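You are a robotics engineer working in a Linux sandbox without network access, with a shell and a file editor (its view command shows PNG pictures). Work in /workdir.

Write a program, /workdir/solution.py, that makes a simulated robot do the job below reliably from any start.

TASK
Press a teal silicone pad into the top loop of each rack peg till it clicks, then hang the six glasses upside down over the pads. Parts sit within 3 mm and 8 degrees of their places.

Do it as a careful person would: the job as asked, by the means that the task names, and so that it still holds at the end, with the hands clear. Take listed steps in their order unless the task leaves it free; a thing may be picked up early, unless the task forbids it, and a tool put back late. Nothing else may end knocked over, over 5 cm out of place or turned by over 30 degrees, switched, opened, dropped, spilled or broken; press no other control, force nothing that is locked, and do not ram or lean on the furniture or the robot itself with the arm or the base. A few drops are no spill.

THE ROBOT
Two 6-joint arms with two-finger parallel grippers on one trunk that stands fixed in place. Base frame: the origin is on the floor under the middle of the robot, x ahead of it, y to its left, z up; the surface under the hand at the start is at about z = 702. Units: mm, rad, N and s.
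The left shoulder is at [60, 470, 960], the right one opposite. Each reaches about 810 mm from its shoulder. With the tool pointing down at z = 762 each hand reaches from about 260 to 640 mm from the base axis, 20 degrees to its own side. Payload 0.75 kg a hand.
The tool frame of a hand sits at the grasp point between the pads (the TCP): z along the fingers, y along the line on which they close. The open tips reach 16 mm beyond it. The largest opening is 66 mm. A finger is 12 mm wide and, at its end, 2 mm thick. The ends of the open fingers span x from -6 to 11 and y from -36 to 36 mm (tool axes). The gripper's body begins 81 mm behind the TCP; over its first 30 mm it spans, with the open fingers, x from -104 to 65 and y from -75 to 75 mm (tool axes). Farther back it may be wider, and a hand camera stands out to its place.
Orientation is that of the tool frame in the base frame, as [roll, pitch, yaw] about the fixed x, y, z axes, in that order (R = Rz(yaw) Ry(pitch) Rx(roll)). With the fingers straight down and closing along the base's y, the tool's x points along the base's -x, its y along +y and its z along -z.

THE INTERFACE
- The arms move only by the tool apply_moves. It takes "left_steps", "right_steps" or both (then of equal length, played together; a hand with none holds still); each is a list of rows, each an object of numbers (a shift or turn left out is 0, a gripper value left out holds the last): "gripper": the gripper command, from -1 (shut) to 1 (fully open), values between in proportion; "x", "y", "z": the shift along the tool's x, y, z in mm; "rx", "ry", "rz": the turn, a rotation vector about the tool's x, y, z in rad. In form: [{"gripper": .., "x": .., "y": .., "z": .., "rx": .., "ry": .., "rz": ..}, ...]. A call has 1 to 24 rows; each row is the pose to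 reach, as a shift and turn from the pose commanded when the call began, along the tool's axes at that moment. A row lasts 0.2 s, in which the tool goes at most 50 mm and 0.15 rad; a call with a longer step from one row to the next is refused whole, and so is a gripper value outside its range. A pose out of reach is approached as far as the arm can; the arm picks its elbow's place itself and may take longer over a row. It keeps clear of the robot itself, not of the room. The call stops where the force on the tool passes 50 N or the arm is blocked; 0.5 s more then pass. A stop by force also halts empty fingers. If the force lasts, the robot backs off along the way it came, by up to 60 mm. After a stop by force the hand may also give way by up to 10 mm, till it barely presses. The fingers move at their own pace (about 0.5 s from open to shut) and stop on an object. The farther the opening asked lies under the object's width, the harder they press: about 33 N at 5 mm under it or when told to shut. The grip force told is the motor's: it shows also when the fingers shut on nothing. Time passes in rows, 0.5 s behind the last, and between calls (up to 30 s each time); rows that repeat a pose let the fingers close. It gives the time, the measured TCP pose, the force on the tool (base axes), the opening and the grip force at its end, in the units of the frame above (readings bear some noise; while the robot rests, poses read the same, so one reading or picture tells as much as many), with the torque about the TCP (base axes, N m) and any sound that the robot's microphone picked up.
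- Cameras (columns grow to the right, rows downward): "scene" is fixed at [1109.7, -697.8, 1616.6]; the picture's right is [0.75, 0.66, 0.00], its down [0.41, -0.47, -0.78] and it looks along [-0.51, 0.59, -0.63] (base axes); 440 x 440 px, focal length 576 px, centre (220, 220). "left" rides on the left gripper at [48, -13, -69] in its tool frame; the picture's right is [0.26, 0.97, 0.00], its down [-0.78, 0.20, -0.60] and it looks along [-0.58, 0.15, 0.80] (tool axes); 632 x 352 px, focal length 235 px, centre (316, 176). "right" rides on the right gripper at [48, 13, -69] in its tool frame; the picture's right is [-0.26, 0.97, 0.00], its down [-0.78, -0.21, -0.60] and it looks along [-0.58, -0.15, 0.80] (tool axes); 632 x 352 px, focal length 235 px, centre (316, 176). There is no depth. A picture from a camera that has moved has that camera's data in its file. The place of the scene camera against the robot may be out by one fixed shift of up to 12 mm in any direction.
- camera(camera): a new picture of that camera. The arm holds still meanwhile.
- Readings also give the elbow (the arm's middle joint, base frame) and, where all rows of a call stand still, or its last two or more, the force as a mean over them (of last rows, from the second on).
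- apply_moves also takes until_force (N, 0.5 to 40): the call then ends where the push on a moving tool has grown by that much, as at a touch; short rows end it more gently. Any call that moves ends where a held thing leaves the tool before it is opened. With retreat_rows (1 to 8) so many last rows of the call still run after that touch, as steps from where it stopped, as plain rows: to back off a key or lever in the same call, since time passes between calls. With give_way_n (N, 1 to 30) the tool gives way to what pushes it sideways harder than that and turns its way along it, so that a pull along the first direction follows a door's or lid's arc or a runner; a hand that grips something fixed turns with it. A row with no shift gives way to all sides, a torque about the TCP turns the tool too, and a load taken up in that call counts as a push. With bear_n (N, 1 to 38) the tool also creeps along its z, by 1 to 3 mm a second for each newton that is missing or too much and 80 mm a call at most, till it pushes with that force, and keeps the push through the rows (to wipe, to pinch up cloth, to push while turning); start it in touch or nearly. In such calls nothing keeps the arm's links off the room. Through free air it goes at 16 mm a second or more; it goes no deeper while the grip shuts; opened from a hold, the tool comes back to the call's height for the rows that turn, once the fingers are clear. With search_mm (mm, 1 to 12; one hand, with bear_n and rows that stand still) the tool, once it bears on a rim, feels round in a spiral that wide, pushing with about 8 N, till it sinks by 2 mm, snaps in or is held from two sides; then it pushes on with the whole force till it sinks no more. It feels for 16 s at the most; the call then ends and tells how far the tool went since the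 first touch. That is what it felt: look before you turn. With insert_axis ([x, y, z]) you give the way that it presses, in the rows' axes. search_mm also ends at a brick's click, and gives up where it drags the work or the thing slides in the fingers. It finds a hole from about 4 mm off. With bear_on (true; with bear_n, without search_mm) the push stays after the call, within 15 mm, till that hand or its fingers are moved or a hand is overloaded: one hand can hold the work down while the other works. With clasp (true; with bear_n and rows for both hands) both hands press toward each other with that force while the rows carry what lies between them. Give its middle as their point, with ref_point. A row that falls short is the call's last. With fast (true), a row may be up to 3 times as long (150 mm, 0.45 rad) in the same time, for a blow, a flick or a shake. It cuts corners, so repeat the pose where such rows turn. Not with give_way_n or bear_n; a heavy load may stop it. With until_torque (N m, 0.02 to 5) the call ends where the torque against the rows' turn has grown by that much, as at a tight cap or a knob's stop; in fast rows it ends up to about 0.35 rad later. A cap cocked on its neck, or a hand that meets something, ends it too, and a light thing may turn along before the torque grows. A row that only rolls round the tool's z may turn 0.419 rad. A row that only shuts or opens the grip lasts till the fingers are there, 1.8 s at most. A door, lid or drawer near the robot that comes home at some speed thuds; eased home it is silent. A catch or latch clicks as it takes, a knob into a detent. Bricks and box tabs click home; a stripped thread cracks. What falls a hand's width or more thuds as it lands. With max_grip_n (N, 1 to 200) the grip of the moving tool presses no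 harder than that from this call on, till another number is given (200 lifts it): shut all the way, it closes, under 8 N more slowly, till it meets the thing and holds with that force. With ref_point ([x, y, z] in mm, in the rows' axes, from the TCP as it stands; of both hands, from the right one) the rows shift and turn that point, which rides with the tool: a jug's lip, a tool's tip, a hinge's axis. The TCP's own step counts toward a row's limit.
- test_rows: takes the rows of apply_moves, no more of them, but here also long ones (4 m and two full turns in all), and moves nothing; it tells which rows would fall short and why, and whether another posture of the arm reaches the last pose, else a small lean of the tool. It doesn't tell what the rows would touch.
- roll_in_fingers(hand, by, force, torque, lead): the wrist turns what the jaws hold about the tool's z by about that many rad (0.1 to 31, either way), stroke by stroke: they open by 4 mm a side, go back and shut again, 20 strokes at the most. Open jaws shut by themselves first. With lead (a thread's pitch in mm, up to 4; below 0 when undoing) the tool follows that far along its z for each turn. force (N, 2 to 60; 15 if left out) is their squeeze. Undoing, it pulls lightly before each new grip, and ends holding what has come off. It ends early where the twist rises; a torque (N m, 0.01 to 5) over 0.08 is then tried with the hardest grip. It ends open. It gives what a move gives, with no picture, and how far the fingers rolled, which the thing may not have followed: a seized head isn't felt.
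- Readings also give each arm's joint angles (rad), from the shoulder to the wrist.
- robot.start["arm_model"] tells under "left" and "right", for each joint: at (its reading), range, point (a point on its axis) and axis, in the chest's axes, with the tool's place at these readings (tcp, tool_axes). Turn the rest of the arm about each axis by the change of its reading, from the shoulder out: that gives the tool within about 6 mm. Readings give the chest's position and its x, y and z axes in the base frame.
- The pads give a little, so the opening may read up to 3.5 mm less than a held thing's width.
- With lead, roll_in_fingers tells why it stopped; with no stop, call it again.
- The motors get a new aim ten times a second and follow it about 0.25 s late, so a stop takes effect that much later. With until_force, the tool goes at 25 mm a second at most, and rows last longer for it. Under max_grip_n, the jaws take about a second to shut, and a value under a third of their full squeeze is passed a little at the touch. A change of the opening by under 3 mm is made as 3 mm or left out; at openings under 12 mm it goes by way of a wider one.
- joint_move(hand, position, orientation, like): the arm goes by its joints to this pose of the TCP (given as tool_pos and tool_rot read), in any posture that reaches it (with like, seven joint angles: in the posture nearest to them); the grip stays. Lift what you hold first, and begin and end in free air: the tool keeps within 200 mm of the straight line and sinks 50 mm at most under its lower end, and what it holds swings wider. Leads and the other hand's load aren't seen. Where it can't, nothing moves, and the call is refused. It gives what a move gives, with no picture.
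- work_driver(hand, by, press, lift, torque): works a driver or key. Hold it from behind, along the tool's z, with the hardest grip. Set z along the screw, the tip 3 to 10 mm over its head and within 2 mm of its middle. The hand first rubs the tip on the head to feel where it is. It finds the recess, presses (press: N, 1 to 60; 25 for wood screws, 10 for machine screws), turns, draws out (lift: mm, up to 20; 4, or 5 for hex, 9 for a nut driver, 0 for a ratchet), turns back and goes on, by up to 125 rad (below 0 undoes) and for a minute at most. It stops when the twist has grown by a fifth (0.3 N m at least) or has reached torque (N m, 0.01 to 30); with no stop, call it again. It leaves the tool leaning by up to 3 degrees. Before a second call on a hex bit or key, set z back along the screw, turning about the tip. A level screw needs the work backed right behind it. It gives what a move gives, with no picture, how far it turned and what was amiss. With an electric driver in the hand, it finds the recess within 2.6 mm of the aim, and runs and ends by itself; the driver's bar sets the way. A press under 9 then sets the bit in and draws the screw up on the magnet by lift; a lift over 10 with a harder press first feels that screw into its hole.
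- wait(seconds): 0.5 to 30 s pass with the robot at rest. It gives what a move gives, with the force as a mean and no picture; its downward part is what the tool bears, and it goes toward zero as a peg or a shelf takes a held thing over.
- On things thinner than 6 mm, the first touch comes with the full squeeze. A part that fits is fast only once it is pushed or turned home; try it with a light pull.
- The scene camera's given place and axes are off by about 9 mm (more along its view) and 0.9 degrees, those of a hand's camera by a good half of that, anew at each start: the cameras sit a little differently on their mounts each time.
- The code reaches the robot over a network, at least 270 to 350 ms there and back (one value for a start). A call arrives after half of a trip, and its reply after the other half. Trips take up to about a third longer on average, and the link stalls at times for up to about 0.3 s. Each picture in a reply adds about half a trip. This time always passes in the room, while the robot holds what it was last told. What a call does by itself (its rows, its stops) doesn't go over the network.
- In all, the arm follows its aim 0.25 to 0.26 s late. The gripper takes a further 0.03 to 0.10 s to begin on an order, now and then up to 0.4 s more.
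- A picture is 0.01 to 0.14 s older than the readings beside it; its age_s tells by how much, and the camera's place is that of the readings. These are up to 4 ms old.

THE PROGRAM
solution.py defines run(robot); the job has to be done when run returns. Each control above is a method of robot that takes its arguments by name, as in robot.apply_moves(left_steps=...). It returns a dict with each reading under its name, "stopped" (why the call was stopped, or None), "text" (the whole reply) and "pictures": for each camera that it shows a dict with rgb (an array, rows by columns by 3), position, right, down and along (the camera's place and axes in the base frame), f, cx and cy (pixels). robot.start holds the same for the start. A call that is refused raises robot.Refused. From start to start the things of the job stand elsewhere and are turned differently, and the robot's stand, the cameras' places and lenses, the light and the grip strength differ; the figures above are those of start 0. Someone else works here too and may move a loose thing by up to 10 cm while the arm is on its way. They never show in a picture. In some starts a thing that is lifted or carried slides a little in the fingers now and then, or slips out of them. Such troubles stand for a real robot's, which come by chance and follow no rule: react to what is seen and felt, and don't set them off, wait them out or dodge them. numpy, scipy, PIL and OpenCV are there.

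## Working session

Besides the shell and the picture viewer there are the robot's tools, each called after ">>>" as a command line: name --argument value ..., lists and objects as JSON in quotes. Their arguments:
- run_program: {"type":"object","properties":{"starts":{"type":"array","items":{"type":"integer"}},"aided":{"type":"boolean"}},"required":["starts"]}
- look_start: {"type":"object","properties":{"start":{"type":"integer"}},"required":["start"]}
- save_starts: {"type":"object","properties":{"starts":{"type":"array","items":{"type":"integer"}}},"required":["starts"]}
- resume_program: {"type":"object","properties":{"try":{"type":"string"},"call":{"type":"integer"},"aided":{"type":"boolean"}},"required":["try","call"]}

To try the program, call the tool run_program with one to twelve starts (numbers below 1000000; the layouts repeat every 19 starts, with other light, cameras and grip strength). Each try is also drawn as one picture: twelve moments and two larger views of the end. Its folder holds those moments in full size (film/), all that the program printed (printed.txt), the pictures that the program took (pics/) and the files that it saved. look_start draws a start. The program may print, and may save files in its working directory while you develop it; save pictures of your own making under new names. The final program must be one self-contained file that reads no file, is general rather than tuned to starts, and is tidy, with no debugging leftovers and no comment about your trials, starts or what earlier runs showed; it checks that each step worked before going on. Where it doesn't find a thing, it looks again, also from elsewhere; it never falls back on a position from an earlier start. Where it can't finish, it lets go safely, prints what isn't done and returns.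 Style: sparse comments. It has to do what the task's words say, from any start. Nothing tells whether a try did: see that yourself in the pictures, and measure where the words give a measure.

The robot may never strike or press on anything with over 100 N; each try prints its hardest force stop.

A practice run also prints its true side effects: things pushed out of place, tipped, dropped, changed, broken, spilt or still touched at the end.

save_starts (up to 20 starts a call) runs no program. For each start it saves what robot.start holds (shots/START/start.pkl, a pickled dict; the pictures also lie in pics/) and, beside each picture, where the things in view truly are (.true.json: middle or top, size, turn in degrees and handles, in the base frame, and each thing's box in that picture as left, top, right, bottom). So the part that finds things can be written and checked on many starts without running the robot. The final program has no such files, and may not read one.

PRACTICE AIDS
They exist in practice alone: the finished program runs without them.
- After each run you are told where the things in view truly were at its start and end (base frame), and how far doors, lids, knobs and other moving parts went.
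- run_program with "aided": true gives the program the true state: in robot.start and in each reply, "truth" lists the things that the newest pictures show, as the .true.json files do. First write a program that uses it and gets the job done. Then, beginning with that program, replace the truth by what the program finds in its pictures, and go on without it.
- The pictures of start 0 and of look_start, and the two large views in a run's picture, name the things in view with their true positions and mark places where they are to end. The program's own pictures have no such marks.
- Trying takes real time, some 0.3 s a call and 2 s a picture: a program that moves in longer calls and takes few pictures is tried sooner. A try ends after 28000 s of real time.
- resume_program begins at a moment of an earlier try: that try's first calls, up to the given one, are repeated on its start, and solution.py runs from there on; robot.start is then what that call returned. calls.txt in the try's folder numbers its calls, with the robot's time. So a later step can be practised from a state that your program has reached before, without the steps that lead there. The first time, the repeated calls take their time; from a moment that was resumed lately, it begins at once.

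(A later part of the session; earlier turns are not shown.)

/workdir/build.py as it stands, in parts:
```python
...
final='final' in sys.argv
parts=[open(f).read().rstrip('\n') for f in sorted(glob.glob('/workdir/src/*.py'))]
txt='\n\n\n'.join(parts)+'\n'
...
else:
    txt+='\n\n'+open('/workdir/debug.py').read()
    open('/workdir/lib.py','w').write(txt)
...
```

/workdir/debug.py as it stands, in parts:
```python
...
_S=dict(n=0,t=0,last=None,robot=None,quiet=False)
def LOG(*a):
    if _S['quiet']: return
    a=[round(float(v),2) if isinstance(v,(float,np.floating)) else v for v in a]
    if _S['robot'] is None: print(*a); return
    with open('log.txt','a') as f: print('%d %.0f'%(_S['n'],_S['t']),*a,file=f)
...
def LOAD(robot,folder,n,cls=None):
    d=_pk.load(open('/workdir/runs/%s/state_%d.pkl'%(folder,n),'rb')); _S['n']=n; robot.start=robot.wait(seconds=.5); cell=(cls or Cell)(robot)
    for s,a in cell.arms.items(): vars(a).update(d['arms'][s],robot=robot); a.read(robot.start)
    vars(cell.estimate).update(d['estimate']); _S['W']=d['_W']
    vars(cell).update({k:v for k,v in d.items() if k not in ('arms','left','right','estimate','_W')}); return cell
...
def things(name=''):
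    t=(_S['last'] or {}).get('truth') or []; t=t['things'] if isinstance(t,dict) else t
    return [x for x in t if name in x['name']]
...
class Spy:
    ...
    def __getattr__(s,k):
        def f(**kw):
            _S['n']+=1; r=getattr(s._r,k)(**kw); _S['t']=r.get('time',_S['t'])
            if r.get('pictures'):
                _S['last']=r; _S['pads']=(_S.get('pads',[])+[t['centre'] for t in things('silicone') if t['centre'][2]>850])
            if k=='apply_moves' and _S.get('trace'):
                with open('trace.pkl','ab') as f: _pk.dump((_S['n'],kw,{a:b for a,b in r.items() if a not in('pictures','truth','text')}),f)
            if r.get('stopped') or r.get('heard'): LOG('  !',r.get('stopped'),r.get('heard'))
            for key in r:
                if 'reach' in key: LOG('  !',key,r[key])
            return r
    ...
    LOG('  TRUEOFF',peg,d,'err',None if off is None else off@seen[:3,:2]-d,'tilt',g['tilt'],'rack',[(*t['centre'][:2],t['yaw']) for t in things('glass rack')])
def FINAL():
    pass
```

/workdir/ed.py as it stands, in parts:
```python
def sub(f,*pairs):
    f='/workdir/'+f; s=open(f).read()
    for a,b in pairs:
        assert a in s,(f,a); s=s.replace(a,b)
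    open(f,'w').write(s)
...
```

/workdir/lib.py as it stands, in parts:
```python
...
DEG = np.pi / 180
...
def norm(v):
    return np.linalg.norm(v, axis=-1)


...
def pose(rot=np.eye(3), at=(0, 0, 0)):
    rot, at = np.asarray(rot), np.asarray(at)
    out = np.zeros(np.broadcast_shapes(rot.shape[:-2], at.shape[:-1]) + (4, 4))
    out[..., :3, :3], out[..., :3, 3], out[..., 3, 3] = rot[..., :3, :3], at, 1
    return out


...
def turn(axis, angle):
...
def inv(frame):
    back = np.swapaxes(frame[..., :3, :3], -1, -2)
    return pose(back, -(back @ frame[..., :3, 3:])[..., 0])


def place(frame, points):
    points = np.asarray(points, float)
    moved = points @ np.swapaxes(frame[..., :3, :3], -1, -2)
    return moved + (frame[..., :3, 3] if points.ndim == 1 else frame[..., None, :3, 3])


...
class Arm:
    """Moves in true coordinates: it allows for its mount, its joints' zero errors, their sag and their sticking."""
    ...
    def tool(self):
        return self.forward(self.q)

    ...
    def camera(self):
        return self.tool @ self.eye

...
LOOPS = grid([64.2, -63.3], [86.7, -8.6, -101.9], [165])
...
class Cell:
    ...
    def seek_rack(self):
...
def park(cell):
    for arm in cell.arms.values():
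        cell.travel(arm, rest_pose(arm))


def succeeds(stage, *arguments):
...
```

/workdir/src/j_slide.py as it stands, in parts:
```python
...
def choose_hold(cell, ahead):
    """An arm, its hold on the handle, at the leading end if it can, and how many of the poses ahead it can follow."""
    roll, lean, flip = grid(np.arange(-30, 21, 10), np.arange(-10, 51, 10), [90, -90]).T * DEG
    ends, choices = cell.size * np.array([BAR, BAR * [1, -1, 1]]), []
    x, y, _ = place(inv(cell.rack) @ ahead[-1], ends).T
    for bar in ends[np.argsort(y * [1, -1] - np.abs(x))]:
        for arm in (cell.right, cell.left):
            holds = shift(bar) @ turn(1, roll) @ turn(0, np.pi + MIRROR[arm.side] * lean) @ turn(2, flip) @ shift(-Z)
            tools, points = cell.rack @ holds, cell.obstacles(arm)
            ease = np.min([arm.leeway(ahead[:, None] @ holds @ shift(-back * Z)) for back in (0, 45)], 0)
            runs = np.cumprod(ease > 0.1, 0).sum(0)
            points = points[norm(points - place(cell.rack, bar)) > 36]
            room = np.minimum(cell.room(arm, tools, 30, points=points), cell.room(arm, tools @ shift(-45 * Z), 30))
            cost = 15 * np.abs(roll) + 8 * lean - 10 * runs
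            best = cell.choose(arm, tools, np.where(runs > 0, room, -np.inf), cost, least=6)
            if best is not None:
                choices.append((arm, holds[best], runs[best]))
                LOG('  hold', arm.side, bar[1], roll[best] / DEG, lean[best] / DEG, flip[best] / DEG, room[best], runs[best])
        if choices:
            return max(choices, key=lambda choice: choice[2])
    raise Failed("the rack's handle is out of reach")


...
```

```bash
cd /workdir && sed -i 's/grid(np.arange(-30, 21, 10), np.arange(-10, 51, 10)/grid(np.arange(-40, 21, 10), np.arange(-10, 51, 10)/' src/j_slide.py && python - <<'EOF'
import sys; sys.path.insert(0,'/workdir')
from ed import *
sub('debug.py',('''def FINAL():
    pass''','''def FINAL():
    r=_S['robot']
    if not _S.get('W') is not None: return
    T={}
    for cam in ('scene','right','left'):
        r.camera(camera=cam)
        for t in things(): T[t['name'],tuple(t['centre'])]=t
    G=np.array([t['centre'] for t in T.values() if 'emboss' in t['name'] and t['centre'][2]>800]); R=[t for t in T.values() if t['name']=='glass rack'] or _S.get('rack')
    if len(G)<6 or not R: return LOG('FINAL',len(G),R)
    R=R[0]; best=None
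    for yaw in R['yaw']+90+np.linspace(-.6,.6,7):
        g=place(inv(pose(turn(2,yaw*DEG),R['centre'])),G); L=LOOPS*R['size'][0]/262
        d=(g[np.argmin(norm((g[None]-L[:,None])[...,:2]),1)]-L)[:,:2]
        if best is None or (d**2).sum()<(best**2).sum(): best=d
    LOG('FINAL',best.round(1).tolist(),'max',norm(best).max(),'tilts',sorted(t['tilt'] for t in T.values() if 'emboss' in t['name'])[0])'''),
('''                _S['last']=r; _S['pads']''','''                _S['last']=r; _S['rack']=things('glass rack') or _S.get('rack'); _S['pads']'''))
EOF
cat > t/e30.py <<'EOF'
def _run(robot):
    cell=LOAD(robot,'068_start12',673); cell.home=cell.way[0]; cell.seek_rack(); FINAL()
    old=Arm.follow
    def follow(self,path,loaded=False,rest=2,width=None):
        old(self,path,loaded,rest,width)
        if loaded and self.width<12:
            robot.camera(camera=self.side); LOG('     rack',[(t['centre'],t['yaw'],t['tilt']) for t in things('glass rack')],[place(inv(_S['W']@pose(turn(2,(t['yaw']+90)*DEG),(*t['centre'][:2],696))),self.tool[:3,3]) for t in things('glass rack')],self.width)
    Arm.follow=follow
    succeeds(persist,cell,return_rack); park(cell); FINAL()
EOF
python build.py t/e30.py
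```

```text
(no output)
```

>>> resume_program --try "068_start12" --call 673 --aided true

```text
start 12: the program ran to its end; ended at 1636 s after 68 calls; force stops 0; side effects: none; picture: runs/070_start12/film.png
truly, at the start (base frame, mm): embossed glass middle [375.0, 415.0, 748.0], turned -102.0 degrees; embossed glass middle [510.0, 428.0, 748.0], turned -69.0 degrees; embossed glass middle [401.0, 299.0, 748.0], turned 99.0 degrees; embossed glass middle [557.0, 191.0, 748.0], turned 30.0 degrees; embossed glass middle [520.0, 316.0, 748.0], turned -84.0 degrees; embossed glass middle [758.0, 328.0, 748.0], turned -66.0 degrees; silicone pad middle [624.0, -192.0, 704.0], turned -137.0 degrees; silicone pad middle [509.0, -183.0, 704.0], turned 108.0 degrees; silicone pad middle [404.0, -7.0, 704.0], turned 83.0 degrees; silicone pad middle [584.0, -353.0, 704.0], turned 80.0 degrees; silicone pad middle [450.0, -90.0, 704.0], turned -59.0 degrees; silicone pad middle [476.0, -311.0, 704.0], turned -98.0 degrees; glass rack middle [593.0, 11.0, 811.0], turned -78.0 degrees; drip tray middle [593.0, 11.0, 704.0], turned -78.0 degrees
truly, at the end (base frame, mm): embossed glass middle [650.0, -2.0, 831.0], turned -127.0 degrees; embossed glass middle [640.0, 90.0, 831.0], turned -129.0 degrees; embossed glass middle [524.0, -20.0, 831.0], turned -129.0 degrees; embossed glass middle [507.0, 72.0, 831.0], turned 55.0 degrees; embossed glass middle [665.0, -95.0, 831.0], turned -89.0 degrees; embossed glass middle [538.0, -111.0, 831.0], turned 116.0 degrees
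truly, parts that move: tea box flap turns from 0 (shut) to 160 (open) degrees: 134.4 at the start, 134.4 to 134.4 on the way, 134.4 at the end
```

```bash
cd /workdir && ./L 070 | grep -v "true"
```

```text
/workdir/runs/070_start12
677 1518 by pads [0. 0. 0.56 -1.52 1.88 0. ] [0.79]
680 1518 FINAL [[-0.5, -0.7], [-0.6, 0.1], [0.3, -0.6], [-1.7, 0.6], [-2.1, -0.0], [-0.4, -0.2]] max 2.06 tilts 180
682 1522 by pads [0. 0. 0.1 0.08 0.29 0. ] [0.79]
682 1522 slide: off 410.0 [383.06 -227.63] -30.01
682 1522 hold right 89.97 -30.0 20.0 90.0 6.91 10
688 1534 rack [([384.0, -227.0, 811.0], -120.0, 0)] [([-0.96, 92.59, 195.53])] 6.4
690 1538 rack [([407.0, -198.0, 811.0], -124.0, 0)] [([6.94, 106.79, 184.99])] 4.3
690 1538 lag [-4.96 -9.93 -13.76] lead [0.4 -0.46 -1.22 -1.15 -0.81 -0.1 ] 4.3 [-16.2 -17.1 -2.5]
692 1542 rack [([450.0, -146.0, 811.0], -119.0, 0)] [([6.18, 106.73, 185.07])] 4.2
692 1542 lag [-1.42 -4.44 -13.69] lead [0.57 -1.3 -2.02 -1.01 -0.65 -0.47] 4.2 [-13.7 -17.5 -11.6]
694 1545 rack [([476.0, -109.0, 814.0], -115.0, 2)] [([5.97, 105.05, 192.33])] 4.3
694 1545 lag [-1.05 -0.24 -6.42] lead [0.57 -1.83 -2.02 -1.31 -0.7 -0.59] 4.3 [-14.9 -19.7 -13.5]
696 1549 rack [([499.0, -76.0, 818.0], -110.0, 3)] [([7.88, 102.58, 197.84])] 4.3
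696 1549 lag [-1.19 -1.31 -0.91] lead [0.48 -1.33 -3.16 -0.84 -0.34 -1.01] 4.3 [-18.6 -21.6 -14.8]
698 1552 rack [([493.0, -70.0, 811.0], -108.0, 0)] [([6.03, 105.75, 185.33])] 4.0
702 1560 by pads [0. 0. -0.41 -19.45 -5.77 0. ] [0.77]
702 1560 slide: off 200.01 [494.19 -72.52] -18.19
702 1560 hold right 89.97 -20.0 30.0 -90.0 6.51 2
702 1560 hold left 89.97 -20.0 20.0 -90.0 10.79 6
708 1573 rack [([494.0, -70.0, 811.0], -108.0, 0)] [([1.73, 90.98, 194.85])] 6.5
710 1577 rack [([501.0, -64.0, 811.0], -107.0, 0)] [([2.54, 90.16, 194.32])] 6.2
710 1577 lag [-26.23 -32.65 -4.48] lead [-3.46 -0.61 0.03 -1.04 0.9 0.88] 6.2 [14.2 -22.2 -4.2]
712 1583 rack [([567.0, 2.0, 811.0], -89.0, 0)] [([2.47, 91.77, 194.29])] 8.2
712 1583 lag [-6.07 -5.44 -4.52] lead [-4.08 -0.78 -0.38 -1.48 1. 1.95] 8.2 [12.8 -19.8 -4.4]
714 1586 rack [([571.0, 9.0, 811.0], -88.0, 0)] [([2.84, 91.63, 194.48])] 8.2
714 1586 lag [-3.26 1.42 -4.33] lead [-4.17 -0.96 -0.52 -1.41 0.13 1.97] 8.2 [-4.2 -7.4 -8.8]
716 1588 rack [([571.0, 9.0, 811.0], -88.0, 0)] [([2.85, 92.01, 194.26])] 7.8
721 1601 by pads [0. 0. -9.68 -14.31 -2.86 0. ] [0.81]
721 1601 slide: off 43.54 [571.54 5.64] 1.91
721 1601 hold right -89.97 -20.0 20.0 -90.0 9.87 1
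726 1611 rack [([571.0, 9.0, 811.0], -88.0, 0)] [([2.57, -90.88, 194.8 ])] 6.6
728 1614 rack [([588.0, 4.0, 811.0], -79.0, 0)] [([3.35, -88.06, 188.95])] 5.6
728 1614 lag [-3.39 -4.39 -9.85] lead [0.15 -0.31 -0.72 0.16 -0.89 -0.7 ] 5.6 [-20.5 -12.1 -2.9]
730 1616 rack [([588.0, 4.0, 811.0], -79.0, 0)] [([3.76, -88.14, 188.7 ])] 5.6
734 1625 by pads [0. 0. -1.31 6.25 -0.29 0. ] [0.77]
734 1625 slide: off 12.36 [588.93 0.55] 9.84
741 1634 FINAL [[2.5, -11.5], [-4.3, -8.5], [-6.3, -9.4], [-4.1, -5.2], [-4.0, -3.5], [-6.6, -2.2]] max 11.76 tilts 180
```

```bash
cd /workdir && cat > t/fin.py <<'EOF'
import sys,re,numpy as np
sys.path.insert(0,'/workdir')
from lib import *
np.set_printoptions(precision=1,suppress=True,linewidth=200)
def offs(G,R,size=1):
    G=np.c_[np.reshape(G,(6,2)),np.zeros(6)]; best=None
    for yaw in R[2]+90+np.linspace(-.6,.6,7):
        g=place(inv(pose(turn(2,yaw*DEG),(*R[:2],0))),G); L=LOOPS*size
        d=(g[np.argmin(norm((g[None]-L[:,None])[...,:2]),1)]-L)[:,:2]
        if best is None or (d**2).sum()<(best**2).sum(): best=d
    return best
if __name__=='__main__':
  E={15:[661,-11,641,81,535,-38,681,-102,516,56,555,-128],16:[626,2,608,95,499,-25,642,-89,482,73,518,-112],18:[624,-54,629,-147,502,-155,489,32,495,-62,616,41],21:[587,146,612,55,463,112,560,237,437,203,489,22],32:[598,110,459,180,473,89,582,201,612,20,489,0],20:[614,-85,615,9,484,-81,610,-177,489,14,483,-172]}
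  for s,G in E.items():
    l=[l for l in open('/workdir/runs/068_start%d/log.txt'%s) if 'glass rack [' in l][-1]; v=[float(x) for x in re.findall(r'-?\d+\.?\d*',l)]
    d=offs(G,(v[2],v[3],v[-1])); print(s,d.ravel(),norm(d).max().round(1))
EOF
python t/fin.py; ls runs/068_start15 runs/068_start15/film | head -60 | grep -v state
```

```text
15 [-0.2 -2.2  0.2 -1.   0.9 -0.9 -0.2 -0.6 -1.1 -1.2 -0.3 -0.1] 2.2
16 [-0.2 -2.2  0.  -1.6 -1.3 -0.7 -0.6 -0.2 -2.3 -4.3  0.1 -0.1] 4.9
18 [-0.4 -0.7  1.3 -0.8  0.1 -0.6 -0.2 -1.3 -0.4 -0.2  0.4 -0.2] 1.5
21 [-1.  -1.6  0.6 -1.2  0.2 -2.2 -1.1 -1.2 -0.5 -0.6  0.3 -1. ] 2.3
32 [-1.7 -2.8 -0.7  0.1 -1.6  2.3  1.1 -3.4  0.  -0.2  1.3  2.7] 3.6
20 [-2.1 -3.5  0.2 -2.2 -0.6 -0.9 -0.7 -2.9 -2.3 -2.7 -0.2 -0.4] 4.0
runs/068_start15:
calls.txt
film
film.png
keep.pkl
log.txt
pics
printed.txt
solution.py

runs/068_start15/film:
00_0s.png
01_54s.png
02_104s.png
03_179s.png
04_284s.png
05_394s.png
06_612s.png
07_798s.png
08_988s.png
09_1216s.png
10_1420s.png
11_1701s.png
```

```bash
cd /workdir && wc -l src/*.py && cat src/b_arm.py src/j_slide.py
```

```text
  128 src/a_geometry.py
  181 src/b_arm.py
  129 src/c_image.py
  191 src/d_rack.py
   65 src/e_pad.py
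  157 src/f_glass.py
   49 src/g_room.py
  252 src/h_cell.py
  216 src/i_pads.py
  112 src/j_slide.py
  234 src/k_glasses.py
   70 src/l_fallen.py
  110 src/z_run.py
 1894 total
# ---- Arms

OPEN = 66.0
TIP = np.array([2.8, 0, 16])
STIFFNESS = np.array([43, 265, 227, 78, 37, 10.4]) * 1e3


def nominal_eye(side):
    s = -MIRROR[side]
    u, _, v = np.linalg.svd([[0.256 * s, -0.7757, -0.5768], [0.967, 0.2054 * s, 0.1528 * s], [0, -0.5968, 0.8025]])
    return pose(u @ v, [48, -13.1 * s, -69.6 - 0.8 * s])


class Arm:
    """Moves in true coordinates: it allows for its mount, its joints' zero errors, their sag and their sticking."""

    def __init__(self, robot, side):
        self.robot, self.side = robot, side
        self.zero, self.mount, self.eye = np.zeros(6), np.eye(4), nominal_eye(side)
        self.lean, self.heard = np.zeros(6), ""
        self.pad = self.glass = None  # the pose of what it holds, in the tool's frame
        self.read(robot.start)
        self.goal = self.q

    def read(self, reply):
        told = np.delete(reply[self.side + "_joint angles"], 2)
        tool = pose(Rotation.from_euler("xyz", reply[self.side + "_tool_rot"]).as_matrix(),
                    reply[self.side + "_tool_pos"])
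        fine = inverse(self.side, pose(blend(tool, links(self.side, told)[2], 0.5), tool[:3, 3]))
        self.q = fine if np.abs(fine - told).max() < 0.02 else told
        self.width = reply[self.side + "_width"]
        self.force = np.array(reply[self.side + "_force"])
        self.stopped = reply.get("stopped")
        self.heard += str(reply.get("heard", ""))

    def forward(self, q):
        return self.mount @ links(self.side, q + self.zero)[2]

    def inverse(self, tool):
        return inverse(self.side, inv(self.mount) @ tool) - self.zero

    @property
    def tool(self):
        return self.forward(self.q)

    @property
    def camera(self):
        return self.tool @ self.eye

    @property
    def holds_foot(self):
        return self.glass is not None and self.glass[2, 2] > 0

    def leeway(self, tools):
        """How far the joints stay from their limits at these poses; negative out of reach."""
        q = self.inverse(tools)
        return np.nan_to_num(np.minimum(q - LOWEST, HIGHEST - q).min(-1), nan=-1.0)

    def rates(self, q, point):
        """How a point of the tool moves with each joint."""
        return (place(self.forward(q + 1e-4 * np.eye(6)), point) - place(self.forward(q), point)) / 1e-4

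    def friction(self, q):
        """By how much each joint sticks, and by how much it sags."""
        reach = norm((links(self.side, q)[1][:3, 3] - SHOULDER[self.side])[:2])
        play = np.array([5.5, max(0.027 * reach - 2, 3), 6.5, 1, 1, 4.5])
        return play * 0.8e-3, np.array([0, 0.027 * reach + 2, 13, 0, 0, 0]) * 1e-3

    def follow(self, path, loaded=False, rest=2, width=None):
        """Plays joint angles as rows, counted from where the arm is or, if it is loaded, from its last goal."""
        path = list(path) + [path[-1]] * rest
        if not loaded:
            self.goal = self.q
        while path:
            origin = inv(links(self.side, self.goal + self.lean - self.friction(self.goal)[1])[2])
            rows, step = [], np.zeros(6)
            while path and len(rows) < 24 and norm(step[:3]) < 1.8:
                q = path.pop(0)
                play, sag = self.friction(q)
                self.lean, self.goal = np.clip(self.lean + play * (q - self.goal) / 0.002, -play, play), q
                step = untwist(origin @ links(self.side, q + self.lean - sag)[2])
                rows.append(dict(zip(("rx", "ry", "rz", "x", "y", "z"), step.tolist())))
            if width is not None:
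                rows[0]["gripper"] = float(2 * width / OPEN - 1)
            try:
                self.read(self.robot.apply_moves(**{self.side + "_steps": rows}))
            except self.robot.Refused as reason:
                self.stopped = f"refused: {reason}"
            if self.stopped:
                self.goal = self.q
                raise Failed(f"the {self.side} arm was {self.stopped}")

    def pace(self, dense, speed):
        """Rows along a finely sampled joint path, eased at both ends; speed in mm/s."""
        if not np.abs(np.diff(dense, axis=0)).max() < 0.6:
            raise Failed(f"the {self.side} arm can't reach")
        tools = self.forward(dense)
        steps = untwist(inv(tools[:-1]) @ tools[1:])
        along = np.r_[0, np.cumsum(np.maximum(norm(steps[:, 3:]), 340 * norm(steps[:, :3])) + 1e-6)]
        for count in itertools.count(1):
            rate = np.minimum(np.minimum(np.arange(1, count + 1), np.arange(count, 0, -1)) / 3, 1)
            if rate.sum() * speed * 0.2 >= along[-1]:
                at = np.cumsum(rate) / rate.sum() * along[-1]
                return np.stack([np.interp(at, along, joint) for joint in dense.T], -1)

    def line(self, *tools, speed=120, loaded=False, width=None):
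        stops = (self.forward(self.goal if loaded else self.q),) + tools
        dense = np.vstack([self.inverse(blend(a, b, np.linspace(0, 1, 16))) for a, b in zip(stops, tools)])
        self.follow(self.pace(dense, speed), loaded, width=width)

    def swing(self, tool):
        self.follow(self.pace(np.linspace(self.q, self.inverse(tool), 24), 200))

    def rise(self, by, speed=70):
        self.line(shift(by * Z) @ self.tool, speed=speed)

    @contextmanager
    def dip(self, way_out=Z):
        """Whatever happens meanwhile, the hand afterwards comes straight out again as far as it went in."""
        entry = self.tool
        try:
            yield
        finally:
            self.line(shift(max((entry - self.tool)[:3, 3] @ way_out, 0) * way_out) @ self.tool, speed=70)

    def settle(self, tool, within, part=shift(TIP)):
        """Brings a part of the tool to its place, within so much along its axes. The wrist, which sticks least,
        does the last bit."""
        target, ease = (tool @ part)[:3, 3], 1e-3 * np.array([0.25, 0.12, 0.2, 1, 1, 0.1])
        for slack in np.linspace(1, 2.2, 13):
            now = self.tool @ part
            miss = target - now[:3, 3]
            if norm(miss @ now[:3, :3] / within) < slack:
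                break
            if norm(miss) > 4 or norm(untwist(inv(self.tool) @ tool)[:3]) > 1.5 * DEG:
                self.line(tool, speed=40)
            else:
                rates = self.rates(self.q, part[:3, 3]) * ease[:, None]
                self.follow([self.q + ease * (rates @ np.linalg.solve(rates.T @ rates + 2e-4 * np.eye(3), miss))])
        LOG('    settle', round((slack - 1) * 10), miss @ now[:3, :3]) if slack > 1.65 else 0

    def lower(self, tool, beyond=16):
        """Goes down to a pose, and on till the load rests on something."""
        for depth in range(1, beyond, 2):
            self.line(shift(-depth * Z) @ tool, speed=15, loaded=True)
            if self.tool[2, 3] > tool[2, 3] - depth + 4:
                break

    def push(self, tool, force):
        """Winds up the soft joints so that the fingertips, held at this pose, press with this force."""
        q = self.inverse(tool)
        self.follow(self.pace(np.linspace(self.goal, q + self.rates(q, TIP) @ force / STIFFNESS, 8), 20), True)

    def drag(self, tools):
        """Leads a load along these poses, keeping ahead of it by as much as the soft joints give."""
        lead, most, path = 0, np.array([0.22] + [0.08] * 5), self.inverse(tools)
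        for part in np.array_split(path, -(-len(path) // 3)) + [path[-1:]] * 5:
            self.follow(self.pace(np.vstack([self.goal, np.clip(part + lead, LOWEST, HIGHEST)]), 45), True)
            lead = np.clip(self.goal - self.q, -most, most)
            LOG('  lag', (self.tool - self.forward(part[-1]))[:3, 3], 'lead', lead / DEG, self.width, self.force)
            if norm((self.tool - tools[-1])[:2, 3]) < 8 or self.width < 2:
                break

    def relax(self):
        with suppress(Failed):
            self.follow(self.pace(np.array([self.goal, self.q]), 100), True)

    def grip(self, width):
        self.follow([self.goal], True, 3, width)
        return self.width

    def release(self, width):
        self.pad = self.glass = None
        for _ in range(3):
            with suppress(Failed):
                if self.grip(width) > width - 0.7:
                    break

    def look(self):
        rgb = np.asarray(self.robot.camera(camera=self.side)["pictures"][self.side]["rgb"], np.uint8)
        return View(rgb, self.camera, finger_mask(self.eye, self.width))
# ---- Sliding the rack by an end of its handle

BAR = np.array([0, -90.0, 198])
BASE = grid([-78, 78], [-122, 0, 122], [0])
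TRAIL = 220.0


def dragged(rack, *legs):
    """Poses that the rack passes while its handle is led along straight legs; it trails as a cart does."""
    bar, heading, poses = place(rack, BAR), heading_of(rack[:3, 1]), []
    for stop, count in legs:
        share, back = np.linspace(0, 1, count)[bool(poses):, None], heading_of(bar - stop)
        headings = back + 2 * np.arctan(np.tan((heading - back) / 2) * np.exp(-share * norm(stop - bar) / TRAIL))
        poses.append(pose(turn(2, headings - np.pi / 2), bar + share[..., None] * (stop - bar)) @ shift(-BAR))
        bar, heading = stop, headings[-1]
    return np.swapaxes(np.concatenate(poses), 0, 1)


def plan_slide(cell):
    """A way that brings all pegs within the right arm's reach, over the part of the table next to the robot."""
    rack, shoulder = cell.home, SHOULDER["right"]
    inward, onward, reach, bearing = grid([0, 20, 50, 100], [25, 50], [325, 345, 365], np.arange(30, 61, 3) * DEG).T
    via = place(rack, BAR - np.outer(inward, X) - np.outer(onward, Y))
    goal = np.c_[shoulder[0] + reach * np.cos(bearing), shoulder[1] + reach * np.sin(bearing), via[:, 2]]
    ways = dragged(rack, (via, 4), (goal, 13))
    base = place(ways, BASE).reshape(len(ways), -1, 3)
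    before = place(inv(rack), base)
    wrists = place(ways[:, -1], LOOPS * [2.1, 1.3, 1]) - shoulder
    cost = norm(wrists[..., :2]).max(1) + 0.1 * (inward + onward) + 3 * np.maximum(255 - base[..., 0].min(1), 0)
    cost += 3 * np.maximum(np.minimum(before[..., 0] + 100, -180 - before[..., 1]), 0).max(1)
    for spot in cell.glasses:
        cost += 25 * in_the_way(np.swapaxes(ways, 0, 1), spot, 60)
    return ways[np.argmin(cost)]


def apart(racks, rack):
    return norm(place(racks, BASE) - place(rack, BASE)).max(-1)


def choose_hold(cell, ahead):
    """An arm, its hold on the handle, at the leading end if it can, and how many of the poses ahead it can follow."""
    roll, lean, flip = grid(np.arange(-40, 21, 10), np.arange(-10, 51, 10), [90, -90]).T * DEG
    ends, choices = cell.size * np.array([BAR, BAR * [1, -1, 1]]), []
    x, y, _ = place(inv(cell.rack) @ ahead[-1], ends).T
    for bar in ends[np.argsort(y * [1, -1] - np.abs(x))]:
        for arm in (cell.right, cell.left):
            holds = shift(bar) @ turn(1, roll) @ turn(0, np.pi + MIRROR[arm.side] * lean) @ turn(2, flip) @ shift(-Z)
            tools, points = cell.rack @ holds, cell.obstacles(arm)
            ease = np.min([arm.leeway(ahead[:, None] @ holds @ shift(-back * Z)) for back in (0, 45)], 0)
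            runs = np.cumprod(ease > 0.1, 0).sum(0)
            points = points[norm(points - place(cell.rack, bar)) > 36]
            room = np.minimum(cell.room(arm, tools, 30, points=points), cell.room(arm, tools @ shift(-45 * Z), 30))
            cost = 15 * np.abs(roll) + 8 * lean - 10 * runs
            best = cell.choose(arm, tools, np.where(runs > 0, room, -np.inf), cost, least=6)
            if best is not None:
                choices.append((arm, holds[best], runs[best]))
                LOG('  hold', arm.side, bar[1], roll[best] / DEG, lean[best] / DEG, flip[best] / DEG, room[best], runs[best])
        if choices:
            return max(choices, key=lambda choice: choice[2])
    raise Failed("the rack's handle is out of reach")


def slide(cell, way, failures):
    """Leads the rack along the way, taking a new hold where an arm's reach or a slip calls for it."""
    for near_enough in np.array([20, 22, 25, 30, 35]) + 10 * failures:
        cell.seek_rack()
        LOG('slide: off', apart(way[-1], cell.rack), cell.rack[:2, 3], heading_of(cell.rack[:3, 0]) / DEG)
        TRUE('tray', cell.rack[:3, 3] + 8 * Z)
        if apart(way[-1], cell.rack) < near_enough:
            return True
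        ahead = way[min(np.argmin(apart(way, cell.rack)) + 1, len(way) - 1):]
        arm, hold, count = choose_hold(cell, ahead)
        cell.travel(arm, cell.rack @ hold @ shift(-45 * Z), width=30)
        cell.sight_rack(arm, arm.look())
        try:
            arm.line(cell.rack @ hold, speed=60)
            arm.settle(cell.rack @ hold, 1.5)
            if 2 < arm.grip(0) < 12:
                arm.drag(ahead[:count] @ hold)
        finally:
            cell.estimate.put(arm.tool @ inv(hold))
            cell.estimate.loosen(10)
            arm.relax()
            arm.release(30)
            arm.line(arm.tool @ shift(-45 * Z), speed=60)
    raise Failed("the rack doesn't slide to its place")


def bring_rack(cell, failures):
    return slide(cell, cell.way, failures)


def return_rack(cell, failures):
    return cell.way is None or slide(cell, cell.way[::-1], failures)


def clear_way(cell, failures):
    """Sets aside one thing that lies in the rack's way. Tells whether the way is clear."""
    for look_again in (True, False):
        cell.way = plan_slide(cell)
        pads = [i for i, spot in enumerate(cell.pads) if not pad_can_stay(cell.way, spot)]
        glasses = [i for i, spot in enumerate(cell.glasses) if in_the_way(cell.way, spot, 60)]
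        LOG('in the way', pads, glasses)
        pads.sort(key=lambda i: norm(cell.pads[i] - SHOULDER["right"]))
        jobs = [(take_glass, i) for i in glasses] + [(take_pad, i) for i in pads]
        if jobs:
            take, index = jobs[failures % len(jobs)]
            set_aside(cell, take(cell, index))
            return False
        if look_again:
            cell.survey()
    return True
```

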